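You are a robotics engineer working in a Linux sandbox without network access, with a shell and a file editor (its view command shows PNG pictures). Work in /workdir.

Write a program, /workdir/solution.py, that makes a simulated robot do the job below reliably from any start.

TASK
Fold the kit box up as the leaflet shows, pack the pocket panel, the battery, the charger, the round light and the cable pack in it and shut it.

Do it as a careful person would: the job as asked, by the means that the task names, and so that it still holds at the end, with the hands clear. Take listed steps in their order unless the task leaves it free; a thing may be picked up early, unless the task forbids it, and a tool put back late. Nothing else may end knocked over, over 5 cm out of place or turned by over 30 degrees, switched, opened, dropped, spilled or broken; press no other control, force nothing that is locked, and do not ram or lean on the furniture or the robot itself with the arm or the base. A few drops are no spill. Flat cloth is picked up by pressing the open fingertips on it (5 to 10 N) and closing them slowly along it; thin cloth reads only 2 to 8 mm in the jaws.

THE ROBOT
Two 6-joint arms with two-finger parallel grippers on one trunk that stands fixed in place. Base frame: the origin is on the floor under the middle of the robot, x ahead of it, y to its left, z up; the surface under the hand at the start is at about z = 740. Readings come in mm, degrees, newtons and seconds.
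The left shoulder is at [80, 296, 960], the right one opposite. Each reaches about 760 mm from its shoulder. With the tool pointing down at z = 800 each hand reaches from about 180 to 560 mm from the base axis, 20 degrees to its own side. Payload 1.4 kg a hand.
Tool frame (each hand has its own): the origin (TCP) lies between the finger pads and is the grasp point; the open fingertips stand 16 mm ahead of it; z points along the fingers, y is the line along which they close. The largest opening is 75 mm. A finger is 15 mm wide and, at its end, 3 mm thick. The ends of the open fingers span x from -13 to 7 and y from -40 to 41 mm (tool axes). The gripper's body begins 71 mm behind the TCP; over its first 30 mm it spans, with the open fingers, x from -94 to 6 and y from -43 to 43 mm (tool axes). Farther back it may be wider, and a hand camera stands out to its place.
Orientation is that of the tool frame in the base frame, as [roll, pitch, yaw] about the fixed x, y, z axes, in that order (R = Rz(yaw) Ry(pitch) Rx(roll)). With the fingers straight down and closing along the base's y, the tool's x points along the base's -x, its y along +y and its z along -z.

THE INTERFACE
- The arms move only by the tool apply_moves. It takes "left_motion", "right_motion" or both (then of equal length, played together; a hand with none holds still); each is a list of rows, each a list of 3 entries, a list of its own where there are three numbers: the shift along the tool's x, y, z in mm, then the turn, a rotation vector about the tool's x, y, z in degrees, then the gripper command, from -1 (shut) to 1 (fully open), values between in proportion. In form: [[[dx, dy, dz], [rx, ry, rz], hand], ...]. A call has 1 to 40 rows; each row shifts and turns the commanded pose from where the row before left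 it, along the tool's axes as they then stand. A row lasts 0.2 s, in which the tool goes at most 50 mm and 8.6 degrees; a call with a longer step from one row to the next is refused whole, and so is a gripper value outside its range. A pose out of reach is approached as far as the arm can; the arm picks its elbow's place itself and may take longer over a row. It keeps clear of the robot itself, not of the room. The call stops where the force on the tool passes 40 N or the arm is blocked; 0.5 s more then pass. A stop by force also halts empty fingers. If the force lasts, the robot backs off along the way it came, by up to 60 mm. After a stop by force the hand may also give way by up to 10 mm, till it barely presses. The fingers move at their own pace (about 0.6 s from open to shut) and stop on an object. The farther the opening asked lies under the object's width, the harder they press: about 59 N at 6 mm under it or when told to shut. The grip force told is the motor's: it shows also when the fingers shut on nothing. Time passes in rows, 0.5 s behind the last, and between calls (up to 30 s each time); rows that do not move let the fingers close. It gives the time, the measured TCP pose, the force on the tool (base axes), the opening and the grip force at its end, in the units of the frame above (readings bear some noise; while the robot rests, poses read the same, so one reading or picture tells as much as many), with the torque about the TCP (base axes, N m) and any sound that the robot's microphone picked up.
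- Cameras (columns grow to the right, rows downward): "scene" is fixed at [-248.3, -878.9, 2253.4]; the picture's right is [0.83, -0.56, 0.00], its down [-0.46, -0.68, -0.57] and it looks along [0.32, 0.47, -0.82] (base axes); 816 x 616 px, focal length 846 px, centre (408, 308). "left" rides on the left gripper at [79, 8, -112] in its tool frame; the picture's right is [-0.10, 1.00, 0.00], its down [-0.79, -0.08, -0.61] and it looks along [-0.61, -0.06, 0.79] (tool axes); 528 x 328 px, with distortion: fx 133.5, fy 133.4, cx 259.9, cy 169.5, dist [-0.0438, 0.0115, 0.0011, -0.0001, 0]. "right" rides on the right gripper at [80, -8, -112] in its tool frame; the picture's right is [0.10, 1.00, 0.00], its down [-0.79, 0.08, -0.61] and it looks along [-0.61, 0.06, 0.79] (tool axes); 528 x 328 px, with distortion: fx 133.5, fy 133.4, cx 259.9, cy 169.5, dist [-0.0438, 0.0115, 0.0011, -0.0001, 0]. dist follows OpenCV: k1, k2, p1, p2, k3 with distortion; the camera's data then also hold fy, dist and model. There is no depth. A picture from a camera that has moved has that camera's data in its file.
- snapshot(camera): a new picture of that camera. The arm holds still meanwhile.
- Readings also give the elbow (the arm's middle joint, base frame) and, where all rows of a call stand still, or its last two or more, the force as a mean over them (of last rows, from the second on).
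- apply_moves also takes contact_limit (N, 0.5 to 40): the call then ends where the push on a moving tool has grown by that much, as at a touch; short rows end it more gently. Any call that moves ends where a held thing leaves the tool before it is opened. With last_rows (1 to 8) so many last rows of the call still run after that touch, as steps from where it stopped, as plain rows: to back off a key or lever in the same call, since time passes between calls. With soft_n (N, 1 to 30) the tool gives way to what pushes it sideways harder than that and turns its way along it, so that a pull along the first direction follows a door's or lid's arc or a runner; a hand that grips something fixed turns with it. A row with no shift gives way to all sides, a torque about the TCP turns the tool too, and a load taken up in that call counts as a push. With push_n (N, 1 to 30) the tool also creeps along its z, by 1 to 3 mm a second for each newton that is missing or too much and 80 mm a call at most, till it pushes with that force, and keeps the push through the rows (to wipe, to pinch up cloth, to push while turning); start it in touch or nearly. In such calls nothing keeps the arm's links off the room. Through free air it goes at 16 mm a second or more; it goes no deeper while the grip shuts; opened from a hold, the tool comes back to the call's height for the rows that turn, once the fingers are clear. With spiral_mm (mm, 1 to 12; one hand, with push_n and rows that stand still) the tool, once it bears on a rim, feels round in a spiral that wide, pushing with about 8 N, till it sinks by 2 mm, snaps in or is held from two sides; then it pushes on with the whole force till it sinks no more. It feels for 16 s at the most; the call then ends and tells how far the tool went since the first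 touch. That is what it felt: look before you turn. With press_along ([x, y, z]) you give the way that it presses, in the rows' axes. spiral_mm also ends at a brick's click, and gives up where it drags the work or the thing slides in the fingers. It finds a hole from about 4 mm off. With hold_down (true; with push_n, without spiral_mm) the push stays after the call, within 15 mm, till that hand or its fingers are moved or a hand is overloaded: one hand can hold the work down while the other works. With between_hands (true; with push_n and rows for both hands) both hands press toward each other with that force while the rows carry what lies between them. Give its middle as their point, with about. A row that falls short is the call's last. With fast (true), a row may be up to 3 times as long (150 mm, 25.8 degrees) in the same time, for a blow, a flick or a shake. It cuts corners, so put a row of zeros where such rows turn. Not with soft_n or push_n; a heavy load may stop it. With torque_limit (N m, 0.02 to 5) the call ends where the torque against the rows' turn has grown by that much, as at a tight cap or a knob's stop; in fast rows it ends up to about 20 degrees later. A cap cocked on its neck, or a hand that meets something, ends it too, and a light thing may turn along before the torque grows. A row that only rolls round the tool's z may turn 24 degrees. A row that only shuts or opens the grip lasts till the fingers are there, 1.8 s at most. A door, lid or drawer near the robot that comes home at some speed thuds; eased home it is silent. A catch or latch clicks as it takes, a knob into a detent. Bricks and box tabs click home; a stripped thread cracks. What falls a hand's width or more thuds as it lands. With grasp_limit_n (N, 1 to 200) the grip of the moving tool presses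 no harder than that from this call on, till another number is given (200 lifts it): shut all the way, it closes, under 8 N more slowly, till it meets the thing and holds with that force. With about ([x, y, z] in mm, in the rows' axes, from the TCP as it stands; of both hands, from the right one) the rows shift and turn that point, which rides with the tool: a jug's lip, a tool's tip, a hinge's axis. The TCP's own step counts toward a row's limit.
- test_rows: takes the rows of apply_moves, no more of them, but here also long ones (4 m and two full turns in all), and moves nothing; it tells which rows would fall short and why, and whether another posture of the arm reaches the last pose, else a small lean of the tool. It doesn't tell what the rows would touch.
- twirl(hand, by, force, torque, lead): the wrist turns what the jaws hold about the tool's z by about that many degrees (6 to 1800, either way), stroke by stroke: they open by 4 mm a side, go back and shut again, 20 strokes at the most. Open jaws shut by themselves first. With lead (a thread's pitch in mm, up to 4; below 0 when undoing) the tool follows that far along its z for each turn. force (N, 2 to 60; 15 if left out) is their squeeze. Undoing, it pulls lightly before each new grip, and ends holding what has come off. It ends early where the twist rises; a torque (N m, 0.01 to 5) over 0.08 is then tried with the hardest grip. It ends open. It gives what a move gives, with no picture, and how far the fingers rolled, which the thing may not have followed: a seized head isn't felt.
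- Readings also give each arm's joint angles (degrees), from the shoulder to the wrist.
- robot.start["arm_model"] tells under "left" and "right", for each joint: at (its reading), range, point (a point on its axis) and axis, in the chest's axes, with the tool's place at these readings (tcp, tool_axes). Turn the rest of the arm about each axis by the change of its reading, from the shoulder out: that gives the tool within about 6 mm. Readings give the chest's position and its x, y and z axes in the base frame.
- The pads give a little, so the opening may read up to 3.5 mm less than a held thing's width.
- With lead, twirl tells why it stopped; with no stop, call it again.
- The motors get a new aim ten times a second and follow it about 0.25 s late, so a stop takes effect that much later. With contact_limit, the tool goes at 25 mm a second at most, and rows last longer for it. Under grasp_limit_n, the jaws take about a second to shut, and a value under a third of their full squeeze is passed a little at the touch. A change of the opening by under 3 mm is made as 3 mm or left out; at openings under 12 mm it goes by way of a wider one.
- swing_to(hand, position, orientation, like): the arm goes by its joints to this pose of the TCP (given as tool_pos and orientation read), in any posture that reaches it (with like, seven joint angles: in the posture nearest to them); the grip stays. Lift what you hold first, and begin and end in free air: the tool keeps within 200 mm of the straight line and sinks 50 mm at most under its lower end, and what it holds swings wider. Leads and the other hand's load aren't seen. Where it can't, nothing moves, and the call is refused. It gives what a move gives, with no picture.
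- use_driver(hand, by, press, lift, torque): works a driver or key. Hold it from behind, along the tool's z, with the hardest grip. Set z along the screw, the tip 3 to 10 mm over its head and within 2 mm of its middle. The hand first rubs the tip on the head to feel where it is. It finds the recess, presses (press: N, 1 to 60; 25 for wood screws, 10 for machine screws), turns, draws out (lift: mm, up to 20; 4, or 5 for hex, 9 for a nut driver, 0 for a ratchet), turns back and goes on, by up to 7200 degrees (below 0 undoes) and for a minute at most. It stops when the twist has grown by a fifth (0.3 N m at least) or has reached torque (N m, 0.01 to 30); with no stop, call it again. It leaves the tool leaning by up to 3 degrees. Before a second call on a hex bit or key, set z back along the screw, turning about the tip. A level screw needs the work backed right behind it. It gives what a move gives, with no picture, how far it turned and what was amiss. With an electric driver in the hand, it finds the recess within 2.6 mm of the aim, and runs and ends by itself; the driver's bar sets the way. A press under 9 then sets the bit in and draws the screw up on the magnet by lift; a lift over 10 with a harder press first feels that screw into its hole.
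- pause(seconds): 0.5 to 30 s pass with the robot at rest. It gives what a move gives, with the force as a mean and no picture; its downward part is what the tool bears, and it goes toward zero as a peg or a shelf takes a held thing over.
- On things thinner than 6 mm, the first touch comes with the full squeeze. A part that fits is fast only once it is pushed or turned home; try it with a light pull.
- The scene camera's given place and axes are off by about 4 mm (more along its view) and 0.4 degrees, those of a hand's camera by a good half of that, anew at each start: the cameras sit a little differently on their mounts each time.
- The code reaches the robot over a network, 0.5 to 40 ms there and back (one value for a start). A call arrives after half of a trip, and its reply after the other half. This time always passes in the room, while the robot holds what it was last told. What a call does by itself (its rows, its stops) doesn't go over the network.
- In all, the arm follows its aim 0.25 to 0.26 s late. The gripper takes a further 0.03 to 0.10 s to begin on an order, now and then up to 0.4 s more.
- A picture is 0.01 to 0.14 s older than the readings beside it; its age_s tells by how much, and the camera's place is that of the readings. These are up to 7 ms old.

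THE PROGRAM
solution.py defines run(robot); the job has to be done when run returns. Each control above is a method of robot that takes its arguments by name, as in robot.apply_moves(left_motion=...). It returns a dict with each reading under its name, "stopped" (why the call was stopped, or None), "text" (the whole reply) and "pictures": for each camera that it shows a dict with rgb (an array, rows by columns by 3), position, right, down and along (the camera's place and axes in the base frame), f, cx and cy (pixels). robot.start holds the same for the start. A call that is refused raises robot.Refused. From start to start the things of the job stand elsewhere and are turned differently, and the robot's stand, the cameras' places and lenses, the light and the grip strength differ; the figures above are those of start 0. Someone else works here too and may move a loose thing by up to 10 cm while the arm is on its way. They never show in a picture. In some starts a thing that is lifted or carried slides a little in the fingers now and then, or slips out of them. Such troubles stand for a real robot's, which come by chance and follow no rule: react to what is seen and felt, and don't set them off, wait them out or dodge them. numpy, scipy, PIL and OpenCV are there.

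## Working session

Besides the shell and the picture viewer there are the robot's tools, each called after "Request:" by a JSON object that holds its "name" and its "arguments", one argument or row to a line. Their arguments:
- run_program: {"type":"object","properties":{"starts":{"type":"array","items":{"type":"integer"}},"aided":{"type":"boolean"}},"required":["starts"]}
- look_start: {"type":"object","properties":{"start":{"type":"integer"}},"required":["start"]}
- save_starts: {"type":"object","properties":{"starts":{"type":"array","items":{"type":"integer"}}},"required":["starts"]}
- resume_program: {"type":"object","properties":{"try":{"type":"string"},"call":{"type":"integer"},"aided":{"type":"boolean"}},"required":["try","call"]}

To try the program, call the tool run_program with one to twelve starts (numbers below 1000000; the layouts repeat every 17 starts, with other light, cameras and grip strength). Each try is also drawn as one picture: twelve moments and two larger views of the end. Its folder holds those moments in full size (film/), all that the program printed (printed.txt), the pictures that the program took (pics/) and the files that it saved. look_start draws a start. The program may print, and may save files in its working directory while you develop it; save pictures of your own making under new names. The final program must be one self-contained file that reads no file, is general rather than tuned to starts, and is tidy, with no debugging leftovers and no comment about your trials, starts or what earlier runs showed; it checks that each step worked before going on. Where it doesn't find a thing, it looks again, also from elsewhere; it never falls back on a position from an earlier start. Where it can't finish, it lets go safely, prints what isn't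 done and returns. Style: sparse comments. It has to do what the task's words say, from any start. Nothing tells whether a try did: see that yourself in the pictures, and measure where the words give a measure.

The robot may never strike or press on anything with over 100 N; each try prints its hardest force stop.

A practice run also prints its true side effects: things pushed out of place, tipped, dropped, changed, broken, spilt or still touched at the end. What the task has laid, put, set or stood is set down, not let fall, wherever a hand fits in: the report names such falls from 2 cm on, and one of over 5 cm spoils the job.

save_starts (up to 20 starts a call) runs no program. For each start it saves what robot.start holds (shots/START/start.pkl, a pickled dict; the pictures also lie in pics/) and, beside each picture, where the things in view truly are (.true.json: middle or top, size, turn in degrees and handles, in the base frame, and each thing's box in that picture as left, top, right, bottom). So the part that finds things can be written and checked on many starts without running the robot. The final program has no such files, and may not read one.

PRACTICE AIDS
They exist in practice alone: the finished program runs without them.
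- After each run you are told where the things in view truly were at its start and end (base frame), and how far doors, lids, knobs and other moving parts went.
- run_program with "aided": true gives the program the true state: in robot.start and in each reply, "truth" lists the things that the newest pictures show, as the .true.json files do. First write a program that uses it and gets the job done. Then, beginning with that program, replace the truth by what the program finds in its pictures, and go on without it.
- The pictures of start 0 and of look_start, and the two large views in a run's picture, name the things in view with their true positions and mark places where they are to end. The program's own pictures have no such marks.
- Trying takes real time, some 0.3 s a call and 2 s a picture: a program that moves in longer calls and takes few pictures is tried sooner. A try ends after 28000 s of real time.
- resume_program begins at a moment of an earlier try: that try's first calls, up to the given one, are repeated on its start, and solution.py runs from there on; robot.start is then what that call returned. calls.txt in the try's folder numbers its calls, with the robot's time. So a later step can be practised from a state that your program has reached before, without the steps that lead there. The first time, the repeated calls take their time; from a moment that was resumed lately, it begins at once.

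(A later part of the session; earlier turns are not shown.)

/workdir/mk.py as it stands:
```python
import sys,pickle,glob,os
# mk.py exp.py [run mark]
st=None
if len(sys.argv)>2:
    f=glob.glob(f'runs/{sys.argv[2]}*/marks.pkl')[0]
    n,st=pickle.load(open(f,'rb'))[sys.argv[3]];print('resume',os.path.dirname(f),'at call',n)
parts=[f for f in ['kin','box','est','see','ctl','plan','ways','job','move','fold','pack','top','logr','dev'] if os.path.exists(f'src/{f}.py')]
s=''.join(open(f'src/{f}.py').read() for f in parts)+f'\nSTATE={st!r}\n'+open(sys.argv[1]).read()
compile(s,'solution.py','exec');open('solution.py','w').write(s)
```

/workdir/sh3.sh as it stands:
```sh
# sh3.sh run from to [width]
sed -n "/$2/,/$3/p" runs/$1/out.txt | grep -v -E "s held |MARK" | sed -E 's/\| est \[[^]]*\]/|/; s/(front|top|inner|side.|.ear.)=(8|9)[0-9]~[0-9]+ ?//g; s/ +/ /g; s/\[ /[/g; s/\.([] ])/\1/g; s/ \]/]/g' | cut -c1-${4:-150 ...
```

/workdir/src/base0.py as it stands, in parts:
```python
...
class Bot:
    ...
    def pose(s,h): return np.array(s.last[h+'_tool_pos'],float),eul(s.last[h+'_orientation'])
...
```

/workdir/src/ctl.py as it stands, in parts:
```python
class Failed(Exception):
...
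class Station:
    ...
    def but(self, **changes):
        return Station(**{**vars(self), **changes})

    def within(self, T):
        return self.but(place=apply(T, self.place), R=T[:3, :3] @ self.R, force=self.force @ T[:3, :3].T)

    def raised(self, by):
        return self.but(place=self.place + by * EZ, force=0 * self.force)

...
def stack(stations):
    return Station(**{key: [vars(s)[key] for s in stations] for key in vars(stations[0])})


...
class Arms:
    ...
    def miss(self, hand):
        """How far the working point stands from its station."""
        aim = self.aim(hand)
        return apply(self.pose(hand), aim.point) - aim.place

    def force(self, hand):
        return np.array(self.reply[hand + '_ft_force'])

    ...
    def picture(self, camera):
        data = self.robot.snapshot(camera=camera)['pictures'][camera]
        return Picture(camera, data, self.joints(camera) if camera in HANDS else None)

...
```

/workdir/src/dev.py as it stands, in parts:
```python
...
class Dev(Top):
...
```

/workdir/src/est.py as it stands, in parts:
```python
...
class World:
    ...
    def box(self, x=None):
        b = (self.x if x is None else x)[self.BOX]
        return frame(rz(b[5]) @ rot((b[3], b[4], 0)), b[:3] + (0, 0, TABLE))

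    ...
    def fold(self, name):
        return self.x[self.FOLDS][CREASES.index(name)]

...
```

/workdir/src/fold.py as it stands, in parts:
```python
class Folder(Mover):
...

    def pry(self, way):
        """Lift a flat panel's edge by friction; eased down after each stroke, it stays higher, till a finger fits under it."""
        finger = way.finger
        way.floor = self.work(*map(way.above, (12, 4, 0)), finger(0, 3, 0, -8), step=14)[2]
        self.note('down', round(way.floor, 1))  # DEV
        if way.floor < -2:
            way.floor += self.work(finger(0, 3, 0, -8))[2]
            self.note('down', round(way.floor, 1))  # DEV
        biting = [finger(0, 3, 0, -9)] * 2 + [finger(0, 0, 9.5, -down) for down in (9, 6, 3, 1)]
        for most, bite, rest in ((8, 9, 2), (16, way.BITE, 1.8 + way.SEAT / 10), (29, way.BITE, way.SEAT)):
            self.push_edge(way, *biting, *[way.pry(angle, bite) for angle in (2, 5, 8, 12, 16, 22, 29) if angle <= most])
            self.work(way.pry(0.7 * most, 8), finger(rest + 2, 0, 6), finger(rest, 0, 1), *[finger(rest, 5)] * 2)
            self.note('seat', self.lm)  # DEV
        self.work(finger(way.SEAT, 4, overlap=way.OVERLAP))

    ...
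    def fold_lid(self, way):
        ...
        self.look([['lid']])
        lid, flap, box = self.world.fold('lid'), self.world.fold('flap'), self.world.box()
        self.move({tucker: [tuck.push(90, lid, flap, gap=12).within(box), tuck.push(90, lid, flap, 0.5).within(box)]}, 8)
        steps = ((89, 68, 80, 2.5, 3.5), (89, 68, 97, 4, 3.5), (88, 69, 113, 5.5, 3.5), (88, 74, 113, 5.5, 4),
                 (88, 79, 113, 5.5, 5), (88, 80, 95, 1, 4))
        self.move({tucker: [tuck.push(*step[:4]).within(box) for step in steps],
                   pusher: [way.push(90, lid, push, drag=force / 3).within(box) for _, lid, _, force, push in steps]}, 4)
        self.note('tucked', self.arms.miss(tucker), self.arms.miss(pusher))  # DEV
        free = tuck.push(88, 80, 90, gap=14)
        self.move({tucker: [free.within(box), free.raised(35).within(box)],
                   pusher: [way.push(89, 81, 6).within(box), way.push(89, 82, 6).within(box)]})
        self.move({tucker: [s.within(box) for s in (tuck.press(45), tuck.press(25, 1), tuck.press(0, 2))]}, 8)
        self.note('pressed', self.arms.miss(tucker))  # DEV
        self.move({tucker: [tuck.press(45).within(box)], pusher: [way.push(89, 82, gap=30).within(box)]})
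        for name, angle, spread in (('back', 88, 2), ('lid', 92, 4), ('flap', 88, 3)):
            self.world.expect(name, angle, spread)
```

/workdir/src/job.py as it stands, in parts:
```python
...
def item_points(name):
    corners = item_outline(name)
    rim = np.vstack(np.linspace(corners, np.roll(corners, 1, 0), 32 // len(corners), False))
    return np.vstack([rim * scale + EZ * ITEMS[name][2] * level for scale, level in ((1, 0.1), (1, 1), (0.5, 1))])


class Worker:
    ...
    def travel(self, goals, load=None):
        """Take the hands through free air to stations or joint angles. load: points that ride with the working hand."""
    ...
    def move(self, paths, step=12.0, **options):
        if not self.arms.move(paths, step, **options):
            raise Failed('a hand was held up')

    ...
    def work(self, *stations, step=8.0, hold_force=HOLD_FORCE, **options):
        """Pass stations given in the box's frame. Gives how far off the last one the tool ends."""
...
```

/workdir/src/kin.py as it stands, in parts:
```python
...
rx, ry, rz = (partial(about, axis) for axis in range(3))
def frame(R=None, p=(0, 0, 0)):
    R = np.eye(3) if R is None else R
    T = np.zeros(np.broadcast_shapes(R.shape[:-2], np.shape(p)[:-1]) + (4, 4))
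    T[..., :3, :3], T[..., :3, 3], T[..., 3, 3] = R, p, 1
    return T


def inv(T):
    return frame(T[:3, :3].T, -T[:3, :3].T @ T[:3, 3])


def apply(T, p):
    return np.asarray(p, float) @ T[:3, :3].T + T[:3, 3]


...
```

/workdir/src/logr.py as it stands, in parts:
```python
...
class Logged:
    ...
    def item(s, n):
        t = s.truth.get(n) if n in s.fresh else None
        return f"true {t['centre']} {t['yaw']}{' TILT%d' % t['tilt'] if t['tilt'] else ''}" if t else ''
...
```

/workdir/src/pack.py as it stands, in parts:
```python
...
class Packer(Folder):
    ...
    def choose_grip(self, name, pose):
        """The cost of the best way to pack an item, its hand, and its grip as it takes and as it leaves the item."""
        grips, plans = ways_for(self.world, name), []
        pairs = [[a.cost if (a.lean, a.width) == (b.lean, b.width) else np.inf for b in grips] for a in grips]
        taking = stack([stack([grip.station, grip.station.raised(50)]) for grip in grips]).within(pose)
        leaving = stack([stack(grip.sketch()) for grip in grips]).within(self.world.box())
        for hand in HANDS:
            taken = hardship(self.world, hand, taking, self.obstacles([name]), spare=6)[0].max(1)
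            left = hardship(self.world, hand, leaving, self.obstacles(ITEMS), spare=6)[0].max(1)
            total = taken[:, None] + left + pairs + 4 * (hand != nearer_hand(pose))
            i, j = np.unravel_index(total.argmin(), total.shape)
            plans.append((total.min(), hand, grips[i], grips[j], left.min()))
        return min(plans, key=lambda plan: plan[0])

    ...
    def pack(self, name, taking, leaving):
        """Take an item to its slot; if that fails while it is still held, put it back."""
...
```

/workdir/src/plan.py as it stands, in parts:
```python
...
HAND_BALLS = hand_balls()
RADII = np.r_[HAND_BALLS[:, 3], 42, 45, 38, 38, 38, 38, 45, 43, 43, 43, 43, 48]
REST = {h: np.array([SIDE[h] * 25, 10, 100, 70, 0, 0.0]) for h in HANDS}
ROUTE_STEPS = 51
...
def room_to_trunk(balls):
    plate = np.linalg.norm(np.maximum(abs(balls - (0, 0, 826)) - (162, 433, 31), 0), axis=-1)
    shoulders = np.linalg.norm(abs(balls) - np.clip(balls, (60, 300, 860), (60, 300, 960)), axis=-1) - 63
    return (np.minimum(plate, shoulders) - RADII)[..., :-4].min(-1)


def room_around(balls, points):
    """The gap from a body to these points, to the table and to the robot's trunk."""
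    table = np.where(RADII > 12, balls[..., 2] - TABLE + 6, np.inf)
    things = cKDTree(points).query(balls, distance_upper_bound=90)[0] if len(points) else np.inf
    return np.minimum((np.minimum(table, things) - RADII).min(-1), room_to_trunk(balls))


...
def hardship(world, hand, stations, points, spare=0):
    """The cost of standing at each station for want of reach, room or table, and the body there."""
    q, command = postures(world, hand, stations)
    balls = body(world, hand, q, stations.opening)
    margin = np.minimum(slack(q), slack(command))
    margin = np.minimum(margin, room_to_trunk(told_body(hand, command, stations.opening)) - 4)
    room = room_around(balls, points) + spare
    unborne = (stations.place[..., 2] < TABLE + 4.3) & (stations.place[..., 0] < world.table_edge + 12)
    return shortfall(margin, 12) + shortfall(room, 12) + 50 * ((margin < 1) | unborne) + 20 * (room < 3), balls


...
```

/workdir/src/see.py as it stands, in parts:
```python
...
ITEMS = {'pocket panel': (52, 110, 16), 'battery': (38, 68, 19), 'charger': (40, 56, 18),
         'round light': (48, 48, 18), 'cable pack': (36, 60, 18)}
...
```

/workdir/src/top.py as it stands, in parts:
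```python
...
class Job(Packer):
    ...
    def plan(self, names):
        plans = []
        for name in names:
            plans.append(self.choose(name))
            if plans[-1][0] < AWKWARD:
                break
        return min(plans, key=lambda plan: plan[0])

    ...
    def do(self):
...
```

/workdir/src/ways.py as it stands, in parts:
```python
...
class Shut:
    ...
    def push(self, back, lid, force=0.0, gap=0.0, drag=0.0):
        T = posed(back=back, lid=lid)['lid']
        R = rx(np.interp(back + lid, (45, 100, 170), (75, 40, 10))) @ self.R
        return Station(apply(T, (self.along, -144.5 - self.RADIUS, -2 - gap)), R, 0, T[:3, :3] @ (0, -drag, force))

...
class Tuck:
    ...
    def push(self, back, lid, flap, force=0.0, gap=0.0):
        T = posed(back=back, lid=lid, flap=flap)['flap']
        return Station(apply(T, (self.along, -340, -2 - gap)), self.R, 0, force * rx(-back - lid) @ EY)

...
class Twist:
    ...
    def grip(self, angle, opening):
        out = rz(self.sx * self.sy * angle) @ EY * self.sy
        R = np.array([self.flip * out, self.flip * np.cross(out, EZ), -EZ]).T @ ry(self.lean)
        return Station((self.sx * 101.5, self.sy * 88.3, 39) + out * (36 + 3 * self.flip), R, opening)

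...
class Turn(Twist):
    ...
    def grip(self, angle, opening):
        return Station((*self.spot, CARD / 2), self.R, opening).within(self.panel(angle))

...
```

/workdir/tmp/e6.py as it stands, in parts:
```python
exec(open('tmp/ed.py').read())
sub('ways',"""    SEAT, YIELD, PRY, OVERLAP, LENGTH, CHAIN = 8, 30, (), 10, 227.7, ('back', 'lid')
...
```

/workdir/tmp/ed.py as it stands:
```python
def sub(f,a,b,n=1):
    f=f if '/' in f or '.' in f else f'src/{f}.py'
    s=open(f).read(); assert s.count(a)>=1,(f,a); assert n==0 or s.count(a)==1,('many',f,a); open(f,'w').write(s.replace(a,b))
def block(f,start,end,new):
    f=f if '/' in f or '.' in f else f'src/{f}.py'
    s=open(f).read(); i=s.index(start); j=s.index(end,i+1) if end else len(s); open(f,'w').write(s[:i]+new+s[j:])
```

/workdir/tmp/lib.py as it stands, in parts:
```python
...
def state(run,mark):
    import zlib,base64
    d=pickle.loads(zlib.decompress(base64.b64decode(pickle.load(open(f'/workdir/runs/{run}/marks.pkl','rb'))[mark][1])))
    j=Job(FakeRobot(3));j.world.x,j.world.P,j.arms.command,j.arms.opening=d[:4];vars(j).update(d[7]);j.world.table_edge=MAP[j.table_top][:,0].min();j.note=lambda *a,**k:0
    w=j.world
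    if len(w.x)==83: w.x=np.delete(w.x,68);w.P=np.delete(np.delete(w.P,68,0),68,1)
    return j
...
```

View /workdir/tmp/m.png

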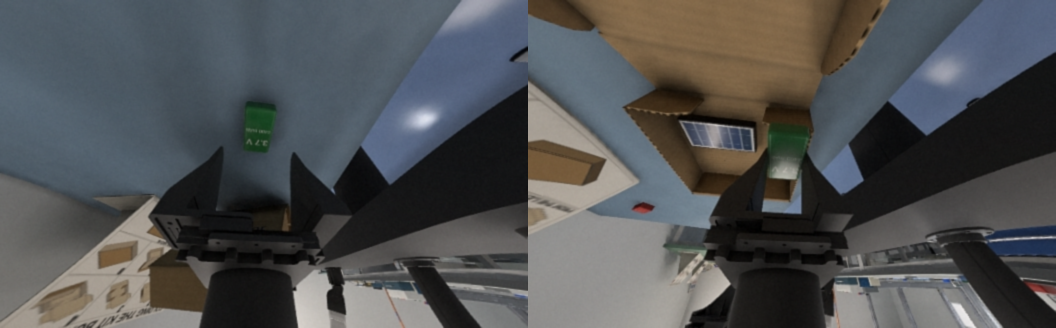

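```bash
cd /workdir && for r in 084_start130 084_start131 079_start120; do grep -A5 -E "PLAN flap.*317" runs/$r/out.txt | grep -v -E "seat|Trying|^--" | sed -E 's/ +/ /g; s/(front|top|inner|side.|.ear.)=(8|9)[0-9]~[0-9]+ ?//g' | cut -c1-120; done
```

```text
PLAN flap right [ -25. -317.7] flip -1 lean 0 cost 0.2 [ 0. 0.2 15. -30. -200. ]
459s look [270, 212] #175 b402,127,-16 ls=89 | est [397.7 125. -15.8] 
462s hold [-0.7 0.1 -0.6] #176 b402,127,-16 F [ 1.3 1.8 -0.5] w75
464s down 2.3 #177 b402,127,-16 F [ 2. 1.1 -0.5] w75
467s edge [12.3 34.6 5. ] #178 b402,127,-16 F [ 0.9 0.4 -1.1] w75
PLAN flap right [ 0. -317.7] flip -1 lean 0 cost 0.1 [ 0. 0.1 15. 0. -200. ]
479s look [263, 170] #187 b402,126,-16 | est [399.2 125.2 -16.2] 
482s hold [-0.1 -0. -0.4] #188 b402,126,-16 F [-0.1 0.2 0. ] w75
484s down -0.8 #189 b402,126,-16 F [-2.2 -2.5 1.4] w75
486s edge [ 1.1 -1.6 -0.1] #190 b402,126,-16 lf=9 F [ 0.3 -9.7 -1.8] w75
PLAN flap right [ 0. -317.7] flip -1 lean 0 cost 0.1 [ 0. 0.1 15. 0. -200. ]
422s look [213, 142] #159 b394,152,-17 | est [389.8 153.5 -16.2] 
425s hold [ 0.7 -1.7 -0.5] #160 b394,152,-17 F [1.8 0.4 0. ] w75
428s down 1.2 #161 b394,152,-17 F [ 1.6 1.2 -0.3] w75
430s edge [10.6 35. 7.3] #162 b394,152,-17 F [ 1. 0.8 -0.3] w75
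PLAN flap right [ 50. -317.7] flip -1 lean 0 cost 0.1 [ 0. 0.1 15. 60. -200. ]
442s look [213, 130] #171 b394,151,-17 | est [391.1 152.8 -16.4] 
445s hold [ 1.6 -2.4 -0.6] #172 b394,151,-17 F [-0.9 0.5 0.4] w75
447s down 0.3 #173 b394,151,-17 F [2.5 0.8 2.9] w75
449s edge [ 4. -1.4 1.2] #174 b394,151,-17 lf=10 F [ 2.5 -6. -2.8] w75
PLAN flap right [ 0. -317.7] flip -1 lean 0 cost 0.2 [ 0. 0.2 15. 0. -200. ]
392s look [216, 157] #158 b398,165,-9 ls=89 | est [394.1 166.7 -8.7] 
395s hold [-0.1 1.5 -1.3] #159 b398,165,-9 F [-0.5 -1.3 0.2] w75
397s down 0.4 #160 b398,165,-9 F [-1.8 -0.7 4.7] w75
400s edge [ 9.1 41.9 7.1] #161 b398,165,-9 F [ 0.7 0.8 -0.8] w75
PLAN flap right [ 25. -317.7] flip -1 lean 0 cost 0.1 [ 0. 0.1 15. 30. -200. ]
413s look [167, 117] #170 b398,163,-9 | est [396. 165.9 -8.9] 
415s hold [ 0.4 -0.3 -0.7] #171 b398,163,-9 F [0.3 0.5 0.3] w75
418s down -0.1 #172 b398,163,-9 F [1.9 0.8 6.8] w75
421s edge [ 4.6 30.4 2.4] #173 b398,163,-9 F [ 1.1 1.5 -2.2] w75
PLAN flap right [ 50. -317.7] flip -1 lean 0 cost 0.1 [ 0. 0.1 15. 60. -200. ]
434s look [209, 154] #182 b398,163,-9 | est [396.1 165.6 -8.9] 
437s hold [ 1. 1.4 -0.3] #183 b398,163,-9 F [-1.7 -0.5 0.7] w75
439s down -0.2 #184 b398,163,-9 F [1.6 0.3 8.1] w75
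442s edge [ 2.3 -1.3 0.6] #185 b398,163,-9 lf=18 F [ -1.4 -13.7 -2. ] w75
```

```bash
cd /workdir && cat > tmp/e.py <<'EOF'
exec(open('tmp/ed.py').read())
block('src/fold.py', '    def pry(self, way):', '        for most, bite, rest in', '''    def feel_table(self, way):
        stations = list(map(way.above, (12, 4, 0)))
        for _ in range(3):
            height = self.work(*stations, way.finger(0, 3, 0, -7, 2.5), step=14)[2] - 2.5
            self.note('down', round(way.floor + height, 1))  # DEV
            if self.arms.force(self.hand)[2] > 6:
                way.floor += height
                return
            way.floor, stations = way.floor + min(height, -1), []

    def pry(self, way):
        """Lift a flat panel's edge by friction; eased down after each stroke, it stays higher, till a finger fits under it."""
        self.feel_table(way)
        finger = way.finger
        biting = [finger(0, 3, 0, -8, 1.2)] * 2 + [finger(0, 0, 9.5, -down) for down in (9, 6, 3, 1)]
''')
sub('src/fold.py', """        free = tuck.push(88, 80, 90, gap=14)
""", """        if self.arms.miss(pusher)[2] > 3.5:
            raise Failed("the lid's flap is caught on the front wall")
        free = tuck.push(88, 80, 90, gap=14)
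""")
sub('src/plan.py', '''def room_around(balls, points):
    """The gap from a body to these points, to the table and to the robot's trunk."""
''', '''def room_around(balls, points, spare=0):
    """The gap from a body to these points, the table and the robot's trunk; that of the fingers' ends counts more by spare."""
''')
sub('src/plan.py', "    return np.minimum((np.minimum(table, things) - RADII).min(-1), room_to_trunk(balls))", "    return np.minimum((np.minimum(table, things + spare * FINGER_ENDS) - RADII).min(-1), room_to_trunk(balls))")
sub('src/plan.py', "    room = room_around(balls, points) + spare", "    room = room_around(balls, points, spare)")
sub('src/plan.py', "REST = {", "FINGER_ENDS = np.r_[HAND_BALLS[:, 2] > -30, np.zeros(12)]\nREST = {")
sub('src/pack.py', "stack([grip.station, grip.station.raised(50)])", "stack([*map(grip.station.raised, (0, 25, 50))])")
EOF
cat > tmp/t.py <<'EOF'
exec(open('tmp/lib.py').read())
for r in sorted(glob.glob('runs/084*')+glob.glob('runs/079*')):
    r=r[5:];m=pickle.load(open(f'runs/{r}/marks.pkl','rb'));j=state(r,'flap');o=[]
    for n in ITEMS:
        if n in j.items:
            c=j.choose_grip(n,j.items[n]);o.append('%.0f/%.0f'%(c[0],c[-1]));del j.items[n];j.finished.add(n)
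    print(r,*o)
EOF
python3 tmp/t.py > tmp/a.txt; python3 tmp/e.py; python3 tmp/t.py > tmp/b.txt; paste tmp/a.txt tmp/b.txt
```

```text
079_start120 278/0 3/1 100/1 0/0 3/0	079_start120 278/0 3/2 100/1 0/0 3/0
079_start121 184/0 4/1 63/1 0/0 0/0	079_start121 184/0 8/2 63/1 0/0 0/0
079_start122 113/0 1/1 9/1 0/0 0/0	079_start122 124/0 2/2 9/1 0/0 0/0
079_start123 2/0 1/1 1/1 0/0 0/0	079_start123 2/0 2/2 2/1 0/0 0/0
079_start124 1/0 4/1 128/1 0/0 0/0	079_start124 1/0 6/2 157/1 0/0 0/0
079_start127 47/0 5/1 1/1 0/0 0/0	079_start127 65/0 8/2 2/1 0/0 0/0
084_start128 152/0 1/1 6/1 0/0 94/0	084_start128 152/0 3/2 6/1 0/0 94/0
084_start130 0/0 1/1 94/1 1/0 0/0	084_start130 1/0 2/2 117/1 1/0 0/0
084_start131 0/0 4/1 1/1 0/0 137/0	084_start131 1/0 8/2 2/1 0/0 137/0
084_start132 3/0 1/1 1/1 0/0 3/0	084_start132 3/0 2/2 2/1 0/0 3/0
084_start134 0/0 5/1 2/1 0/0 4/0	084_start134 1/0 35/2 3/1 0/0 4/0
084_start135 210/0 1/1 4/1 1/0 3/0	084_start135 210/0 2/2 4/1 1/0 3/0
```

```bash
cd /workdir && cat > exp/drop.py <<'EOF'
DROPS = {'charger': (-20, 45, 30), 'round light': (25, -25, 0), 'cable pack': (-25, 40, 10)}
_stow = Packer.stow
def stow(d, name, grip):
    if name not in DROPS: return _stow(d, name, grip)
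    x, y, yaw = DROPS.pop(name)
    s = grip.but(opening=0).raised(65).within(d.world.box() @ frame(rz(yaw), (x, y, 3)))
    d.travel({d.hand: s}, apply(inv(grip.pose()), item_points(name)))
    d.move({d.hand: [s.but(opening=70)] * 4})
    d.arms.picture(d.hand); print('DROPPED', d.r.item(name))
    raise Failed('dropped')
Dev.stow = stow
def main(d):
    global STAGES
    STAGES = STAGES[:-1]
    d.laid = set()
    d.do()
EOF
python3 mk.py exp/drop.py 084_start132 battery
```

```text
resume runs/084_start132 at call 263
```

Request:
{"name": "resume_program", "arguments": {
  "try": "084_start132",
  "call": 263,
  "aided": true
}}

```text
start 132: the program ran to its end; ended at 1181 s after 248 calls; force stops 0; side effects: kb lamp was dropped, not set down; round light was let fall 5 cm into its place; picture: runs/085_start132/film.png
truly, at the start (base frame, mm): kit box middle [500.0, 67.0, 741.0], turned 172.0 degrees; pocket panel middle [602.0, -424.0, 748.0], turned 95.0 degrees; kit box inside top [500.0, 65.0, 743.0], turned 172.0 degrees; battery middle [470.0, -425.0, 749.0], turned -147.0 degrees; charger middle [350.0, 321.0, 749.0], turned -130.0 degrees; round light middle [443.0, 339.0, 749.0], turned 95.0 degrees; cable pack middle [547.0, 397.0, 749.0], turned -67.0 degrees; kit box right front ear middle [390.0, 201.0, 741.0], turned to -0.0 degrees (shut 90.0, open 0.0); kit box right side middle [373.0, 85.0, 741.0], turned to 0.0 degrees (shut 90.0, open 0.0); kit box lid flap middle [453.0, -270.0, 741.0], turned to 0.0 degrees (shut 90.0, open 0.0); kit box inner wall middle [525.0, 243.0, 741.0], turned to -0.0 degrees (shut 90.0, open 0.0); kit box wall top middle [521.0, 214.0, 741.0], turned to -0.0 degrees (shut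 90.0, open 0.0); kit box front wall middle [517.0, 184.0, 741.0], turned to -0.0 degrees (shut 90.0, open 0.0); kit box right back ear middle [357.0, -32.0, 741.0], turned to 0.0 degrees (shut 90.0, open 0.0); kit box right lid wing middle [351.0, -149.0, 741.0], turned to 0.0 degrees (shut 90.0, open 0.0); kit box lid middle [468.0, -162.0, 741.0], turned to 0.0 degrees (shut 90.0, open 0.0)
truly, at the end (base frame, mm): kit box middle [374.0, 13.0, 741.0], turned -163.0 degrees; pocket panel middle [410.0, -15.0, 751.0], turned 106.0 degrees; kit box inside top [374.0, 11.0, 743.0], turned -163.0 degrees; battery middle [329.0, -37.0, 752.0], turned 16.0 degrees; charger middle [417.0, 59.0, 752.0], turned -163.0 degrees; round light middle [402.0, 0.0, 768.0], turned 156.0 degrees; cable pack middle [547.0, 397.0, 749.0], turned -67.0 degrees
truly, parts that move: kit box right front ear turns from 90 (shut) to 0 (open) degrees: -0 at the start, -44.5 to 149.6 on the way, 89.6 at the end; kit box right side turns from 90 (shut) to 0 (open) degrees: 0 at the start, 0 to 150.8 on the way, 89.9 at the end; kit box lid flap turns from 90 (shut) to 0 (open) degrees: 0 at the start, -16.9 to 114.3 on the way, 67 at the end; kit box inner wall turns from 90 (shut) to 0 (open) degrees: -0 at the start, -0 to 109.7 on the way, 92.1 at the end; kit box wall top turns from 90 (shut) to 0 (open) degrees: -0 at the start, -0.3 to 98.1 on the way, 87.1 at the end; kit box front wall turns from 90 (shut) to 0 (open) degrees: -0 at the start, -0.9 to 90.6 on the way, 89.5 at the end; kit box right back ear turns from 90 (shut) to 0 (open) degrees: 0 at the start, -44.4 to 159.4 on the way, 94.5 at the end; kit box right lid wing turns from 90 (shut) to 0 (open) degrees: 0 at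 the start, 0 to 155.4 on the way, 92.2 at the end
```

```bash
cd /workdir; sh sh3.sh 085_start132 "GRIP" "real" 130 | sed -E 's/#[0-9]+ b[^ ]* //; s/F \[[^]]*\]//' | grep -v " look "
```

```text
GRIP charger left 2.0 40 0
charg 0.88 737s sight [356 319 740 50] true [350.0, 321.0, 749.0] -130.0 BW=35 FW=90 iw=92 lbe=95 lfe=90 ls=89 l=9
740s around [-2.7 -1 0.3]  w75
743s lifted [-2.1 -1.2 -1.2]  w39
DROPPED true [344.0, 53.0, 752.0] -134.0
Trying again, as dropped.
GRIP charger left 2.0 40 0
charg 0.89 797s sight [349 51 743 45] true [344.0, 53.0, 752.0] -134.0  w75
799s around [-1.6 1.7 1]  w75
803s lifted [-1.6 1.7 -3]  w39
route 10.2 [238 0 111] [31 0 0]
charg 0.9 828s sight [424 56 812 17] true [418.0, 57.0, 820.0] -163.0  w39
slid 1.0
833s laid [-1.6 0.9 2.4]  w39
charg 0.99 837s sight [425 54 743 17] true [417.0, 59.0, 752.0] -163.0  w75
GRIP round light left 0.0 48 0
round 0.2 840s sight None true [500.0, 298.0, 749.0] 98.0  w75
GRIP round light left 0.0 48 0
round 0.48 875s sight [507 297 740 150] true [500.0, 298.0, 749.0] 98.0  w75
878s around [0.4 0.1 0.3]  w75
882s lifted [-0.7 -1 -3.3]  w46
DROPPED true [402.0, 0.0, 768.0] 156.0
Trying again, as dropped.
GRIP round light right 2.2 48 0
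round 0.67 941s sight [411 -8 743 177] true [402.0, 0.0, 768.0] 156.0  w74
943s around [-2.7 3 10.3]  w74
Trying again, as a finger came down on the round light.
GRIP round light right 2.4 48 0
round 0.69 990s sight [413 -8 743 153] true [402.0, 0.0, 768.0] 156.0  w74
992s around [-0.4 4.1 11.3]  w74
Trying again, as a finger came down on the round light.
GRIP round light right 2.5 48 0
round 0.68 1041s sight [411 -9 743 150] true [402.0, 0.0, 768.0] 156.0  w74
1043s around [-1.6 1.8 10.8]  w74
Trying again, as a finger came down on the round light.
GRIP round light right 2.3 48 0
round 0.67 1094s sight [411 -8 743 153] true [402.0, 0.0, 768.0] 156.0  w74
1096s around [-1 3.2 11.3]  w74
Trying again, as a finger came down on the round light.
GRIP round light right 1.0 48 0
round 0.68 1145s sight [410 -7 743 177] true [402.0, 0.0, 768.0] 156.0  w74
1147s around [-3 3.1 11.1]  w74
Trying again, as a finger came down on the round light.
FAILED a step keeps failing ['do']
real 539 cpu 219
```

```bash
cd /workdir; ls; wc -l src/*; cat build.py
```

```text
build.py
dry.sh
exp
mk.py
mont.py
pics
runs
sh2.sh
sh3.sh
shots
show.sh
solution.py
src
start0
sum.sh
tmp
    30 src/base0.py
    96 src/box.py
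   167 src/ctl.py
    54 src/dev.py
   282 src/est.py
   172 src/fold.py
     6 src/head.txt
   188 src/job.py
   141 src/kin.py
    34 src/logr.py
   134 src/move.py
   160 src/pack.py
   165 src/plan.py
   179 src/see.py
   110 src/top.py
   322 src/ways.py
  2240 total
import re,ast,sys
parts=['kin','box','est','see','ctl','plan','ways','job','move','fold','pack','top']
s=open('src/head.txt').read()+''.join(open(f'src/{f}.py').read() for f in parts)
s=''.join(l for l in s.splitlines(True) if not l.rstrip().endswith('# DEV'))
tree=ast.parse(s);open('solution.py','w').write(s)
for f in ast.walk(tree):
    if isinstance(f,ast.FunctionDef):
        names=[n for n in ast.walk(f) if isinstance(n,ast.Name)]
        st={n.id for n in names if isinstance(n.ctx,ast.Store)}|{a.arg for a in f.args.args};ld={n.id for n in names if isinstance(n.ctx,ast.Load)}
        if st-ld-{'_','self'}: print('unused in',f.name,st-ld-{'_','self'})
words=re.findall(r'\w+',s)
for n in ast.walk(tree):
    if isinstance(n,(ast.FunctionDef,ast.ClassDef)) and words.count(n.name)<2 and n.name not in('run','__init__'): print('unused def',n.name)
for w in set(words):
    if w.isupper() and len(w)>2 and words.count(w)<2: print('unused const',w)
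L=s.splitlines();print(len(L),'lines; over 120:',sum(len(l)>120 for l in L),'max',max(map(len,L)),'| prints',s.count('print('))
```

```bash
cd /workdir; cat src/pack.py; cat exp/drop.py
```

```text
SQUEEZE = 30.0


class Packer(Folder):
    def check_packed(self, name):
        """An item is packed when it has been laid near its slot, clear of where the lid's wings and flap come down."""
        pose = inv(self.world.box()) @ self.items[name]
        x, y, _ = apply(pose, item_outline(name)).T
        if abs(x).max() < 90 and y.min() > -88 and y.max() < 75 and gap(pose, slot(self.world, name))[0] < 14:
            self.finished.add(name)
            del self.items[name]

    def sight(self, hand, name, near, reach, floor=None):
        """Where this hand's camera shows an item within reach of a place, or None."""
        if floor is None:
            floor = CARD * (abs(apply(inv(self.world.box()), near)[:2]).max() < 100)
        area = self.table_top & (np.linalg.norm((MAP - near)[..., :2], axis=-1) < reach)
        pose = find_item(self.world, [self.arms.picture(hand)], self.table_colours, name, area, floor, near)
        self.note('sight', None if pose is None else np.r_[pose[:3, 3], atan2d(pose[1, 0], pose[0, 0])], self.arms.robot.item(name))  # DEV
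        return pose

    def seek(self, name):
        self.items.pop(name, None)
        for views in (VIEWS, FAR_VIEWS):
            self.find_items(self.look_around(views), [name])
            if name in self.items:
                return
        raise Failed(f'the {name} is not to be seen')

    def choose_grip(self, name, pose):
        """The cost of the best way to pack an item, its hand, and its grip as it takes and as it leaves the item."""
        grips, plans = ways_for(self.world, name), []
        pairs = [[a.cost if (a.lean, a.width) == (b.lean, b.width) else np.inf for b in grips] for a in grips]
        taking = stack([stack([*map(grip.station.raised, (0, 25, 50))]) for grip in grips]).within(pose)
        leaving = stack([stack(grip.sketch()) for grip in grips]).within(self.world.box())
        for hand in HANDS:
            taken = hardship(self.world, hand, taking, self.obstacles([name]), spare=6)[0].max(1)
            left = hardship(self.world, hand, leaving, self.obstacles(ITEMS), spare=6)[0].max(1)
            total = taken[:, None] + left + pairs + 4 * (hand != nearer_hand(pose))
            i, j = np.unravel_index(total.argmin(), total.shape)
            plans.append((total.min(), hand, grips[i], grips[j], left.min()))
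        return min(plans, key=lambda plan: plan[0])

    def confirm(self, name):
        """The item's exact pose as the working hand sees it, or None if it does not lie as it was thought to."""
        pose = self.items.pop(name)
        seen = self.sight(self.hand, name, pose[:3, 3], 140)
        if seen is None:
            return None
        alike = np.arange(0, 360, 1 if ITEMS[name][0] == ITEMS[name][1] else 180)
        seen = self.items[name] = min(seen @ frame(rz(alike)), key=lambda T: gap(T, pose)[1])
        return None if apart(seen, pose, 20, 12) else seen

    def choose_drag(self, name):
        """The cost of the best way to drag an item nearer, the fingertips' station on it, and the shift."""
        pose, points, (turns, tilts) = self.items[name], self.obstacles([name]), leanings((0, 15, 25, 35, 45, 55, 68))
        corner = min(item_outline(name), key=lambda p: apply(pose, p)[0])
        spots = np.outer((0, 0.55), corner) + ITEMS[name][2] * EZ
        touches, tree, plans = Station(apply(pose, spots)[:, None], turns, 0), cKDTree(points), []
        for heading, far in product(range(0, 360, 30), (40, 80, 120)):
            shift = rz(heading) @ EX * far
            trail = apply(pose, item_points(name)) + np.linspace(0.3 * shift, shift, 6)[:, None]
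            if tree.query(trail)[0].min() > 8 and trail[..., 0].min() > self.world.table_edge + 10:
                costs = np.max([hardship(self.world, self.hand, touches.but(place=touches.place + by), points)[0]
                                for by in (30 * EZ, *np.linspace(0, shift, far // 40 + 1), shift + 45 * EZ)], 0)
                costs += tilts / 20 + (tilts / 50) ** 4 + [[0], [2]]
                i, j = np.unravel_index(costs.argmin(), costs.shape)
                if costs.min() < 40:
                    later = self.choose_grip(name, frame(None, 0.85 * shift) @ pose)[0]
                    touch = Station(spots[i], pose[:3, :3].T @ turns[j], 0)
                    plans.append((costs.min() + min(later, 30 + later / 40) + far / 100, touch, shift))
        return min(plans, key=lambda plan: plan[0], default=(np.inf, None, None))

    def draw_nearer(self, name):
        """Drag an item under the shut fingertips to where it can be taken."""
        pose = self.items[name]
        hand = self.hand = nearer_hand(pose)
        _, touch, shift = self.choose_drag(name)
        if not touch:
            del self.items[name]
            raise Failed(f'the {name} is out of reach')
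        print('DRAG', hand, round(_, 1), shift, touch.place, round(np.degrees(np.arccos(-touch.R[2, 2]))))  # DEV
        self.travel({**REST, hand: touch.within(pose).raised(30)})
        seen = self.confirm(name)
        if seen is None and name in self.items:
            return
        pose = self.items.pop(name, pose)
        touch = touch.within(pose)
        self.move({hand: [touch.raised(6), touch, touch.but(force=-4 * EZ)]}, 8)
        self.note('touch', self.arms.miss(hand))  # DEV
        if seen is None and self.arms.miss(hand)[2] < -8:
            raise Failed(f'the {name} is not under the fingers')
        touch = touch.but(place=touch.place + self.arms.miss(hand), force=4 * unit(shift) - 9 * EZ)
        end = touch.but(place=touch.place + shift)
        self.move({hand: [touch, end, end.raised(0), end.raised(45)]}, 8)
        self.items[name] = frame(None, shift) @ pose

    def take(self, name, grip):
        """Pick an item up. Gives the station that it was taken at, or None if it is not where it was thought to be."""
        hand = self.hand
        self.travel({**REST, hand: grip.raised(50).within(self.items[name])})
        if self.confirm(name) is None:
            return None
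        around = grip.within(self.items.pop(name))
        self.laid.discard(name)
        self.move({hand: [around.raised(40), around.raised(20), around, around]}, 10)
        self.note('around', self.arms.miss(hand))  # DEV
        if self.arms.miss(hand)[2] > 7:
            raise Failed(f'a finger came down on the {name}')
        shut = around.but(opening=0)
        self.move({hand: [shut] * 6 + [shut.raised(8), shut.raised(35)]}, grasp_limit_n=SQUEEZE)
        self.note('lifted', self.arms.miss(hand))  # DEV
        if self.arms.width(hand) < 10:
            raise Failed(f'the {name} is not in the hand')
        return shut

    def set_down(self, down):
        hand = self.hand
        self.move({hand: [down.raised(45), down.raised(24)]}, 14)
        down = down.but(place=down.place - np.clip(self.arms.miss(hand), -5, 5))
        self.move({hand: [down.raised(22), down.raised(4), down, down.but(force=-3 * EZ)]}, 6)
        self.note('laid', self.arms.miss(hand))  # DEV
        down = down.raised(max(self.arms.miss(hand)[2] - 1, 0)).but(opening=self.arms.width(hand) + 8)
        self.move({hand: [down] * 5 + [down.raised(20), down.raised(70), *[down.raised(70).but(opening=75)] * 2]}, grasp_limit_n=200)

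    def stow(self, name, grip):
        hand, grip, place = self.hand, grip.but(opening=0), slot(self.world, name)
        self.travel({hand: grip.raised(70).within(self.world.box() @ place)}, apply(inv(grip.pose()), item_points(name)))
        self.world.loosen(1, 0.3, 0.5)
        if self.look([['back']]) > 15:
            return self.stow(name, grip)
        held = self.arms.pose(hand) @ inv(grip.pose())
        seen = self.sight(hand, name, held[:3, 3], 50, held[2, 3] - TABLE)
        if seen is not None:
            along = unit(np.cross(grip.R[:, 1], EZ))
            slid = np.clip(apply(inv(held), seen[:3, 3]) @ along, -30, 30)
            print('slid', round(slid, 1))  # DEV
            grip = grip.but(place=grip.place - along * slid * (abs(slid) > 3))
        down = grip.within(self.world.box() @ place)
        self.move({hand: [down.raised(66)]})
        self.set_down(down)
        self.laid.add(name)
        seen = self.sight(hand, name, down.place, 60)
        if seen is not None:
            self.items[name] = seen

    def pack(self, name, taking, leaving):
        """Take an item to its slot; if that fails while it is still held, put it back."""
        source = self.take(name, taking)
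        try:
            if source:
                self.stow(name, leaving)
        except Failed:
            self.arms.wait(1)
            if self.arms.width(self.hand) > 10 and self.arms.opening[self.hand] == 0:
                self.travel({self.hand: source.raised(45)}, apply(inv(taking.pose()), item_points(name)))
                self.set_down(source)
            raise
DROPS = {'charger': (-20, 45, 30), 'round light': (25, -25, 0), 'cable pack': (-25, 40, 10)}
_stow = Packer.stow
def stow(d, name, grip):
    if name not in DROPS: return _stow(d, name, grip)
    x, y, yaw = DROPS.pop(name)
    s = grip.but(opening=0).raised(65).within(d.world.box() @ frame(rz(yaw), (x, y, 3)))
    d.travel({d.hand: s}, apply(inv(grip.pose()), item_points(name)))
    d.move({d.hand: [s.but(opening=70)] * 4})
    d.arms.picture(d.hand); print('DROPPED', d.r.item(name))
    raise Failed('dropped')
Dev.stow = stow
def main(d):
    global STAGES
    STAGES = STAGES[:-1]
    d.laid = set()
    d.do()
```

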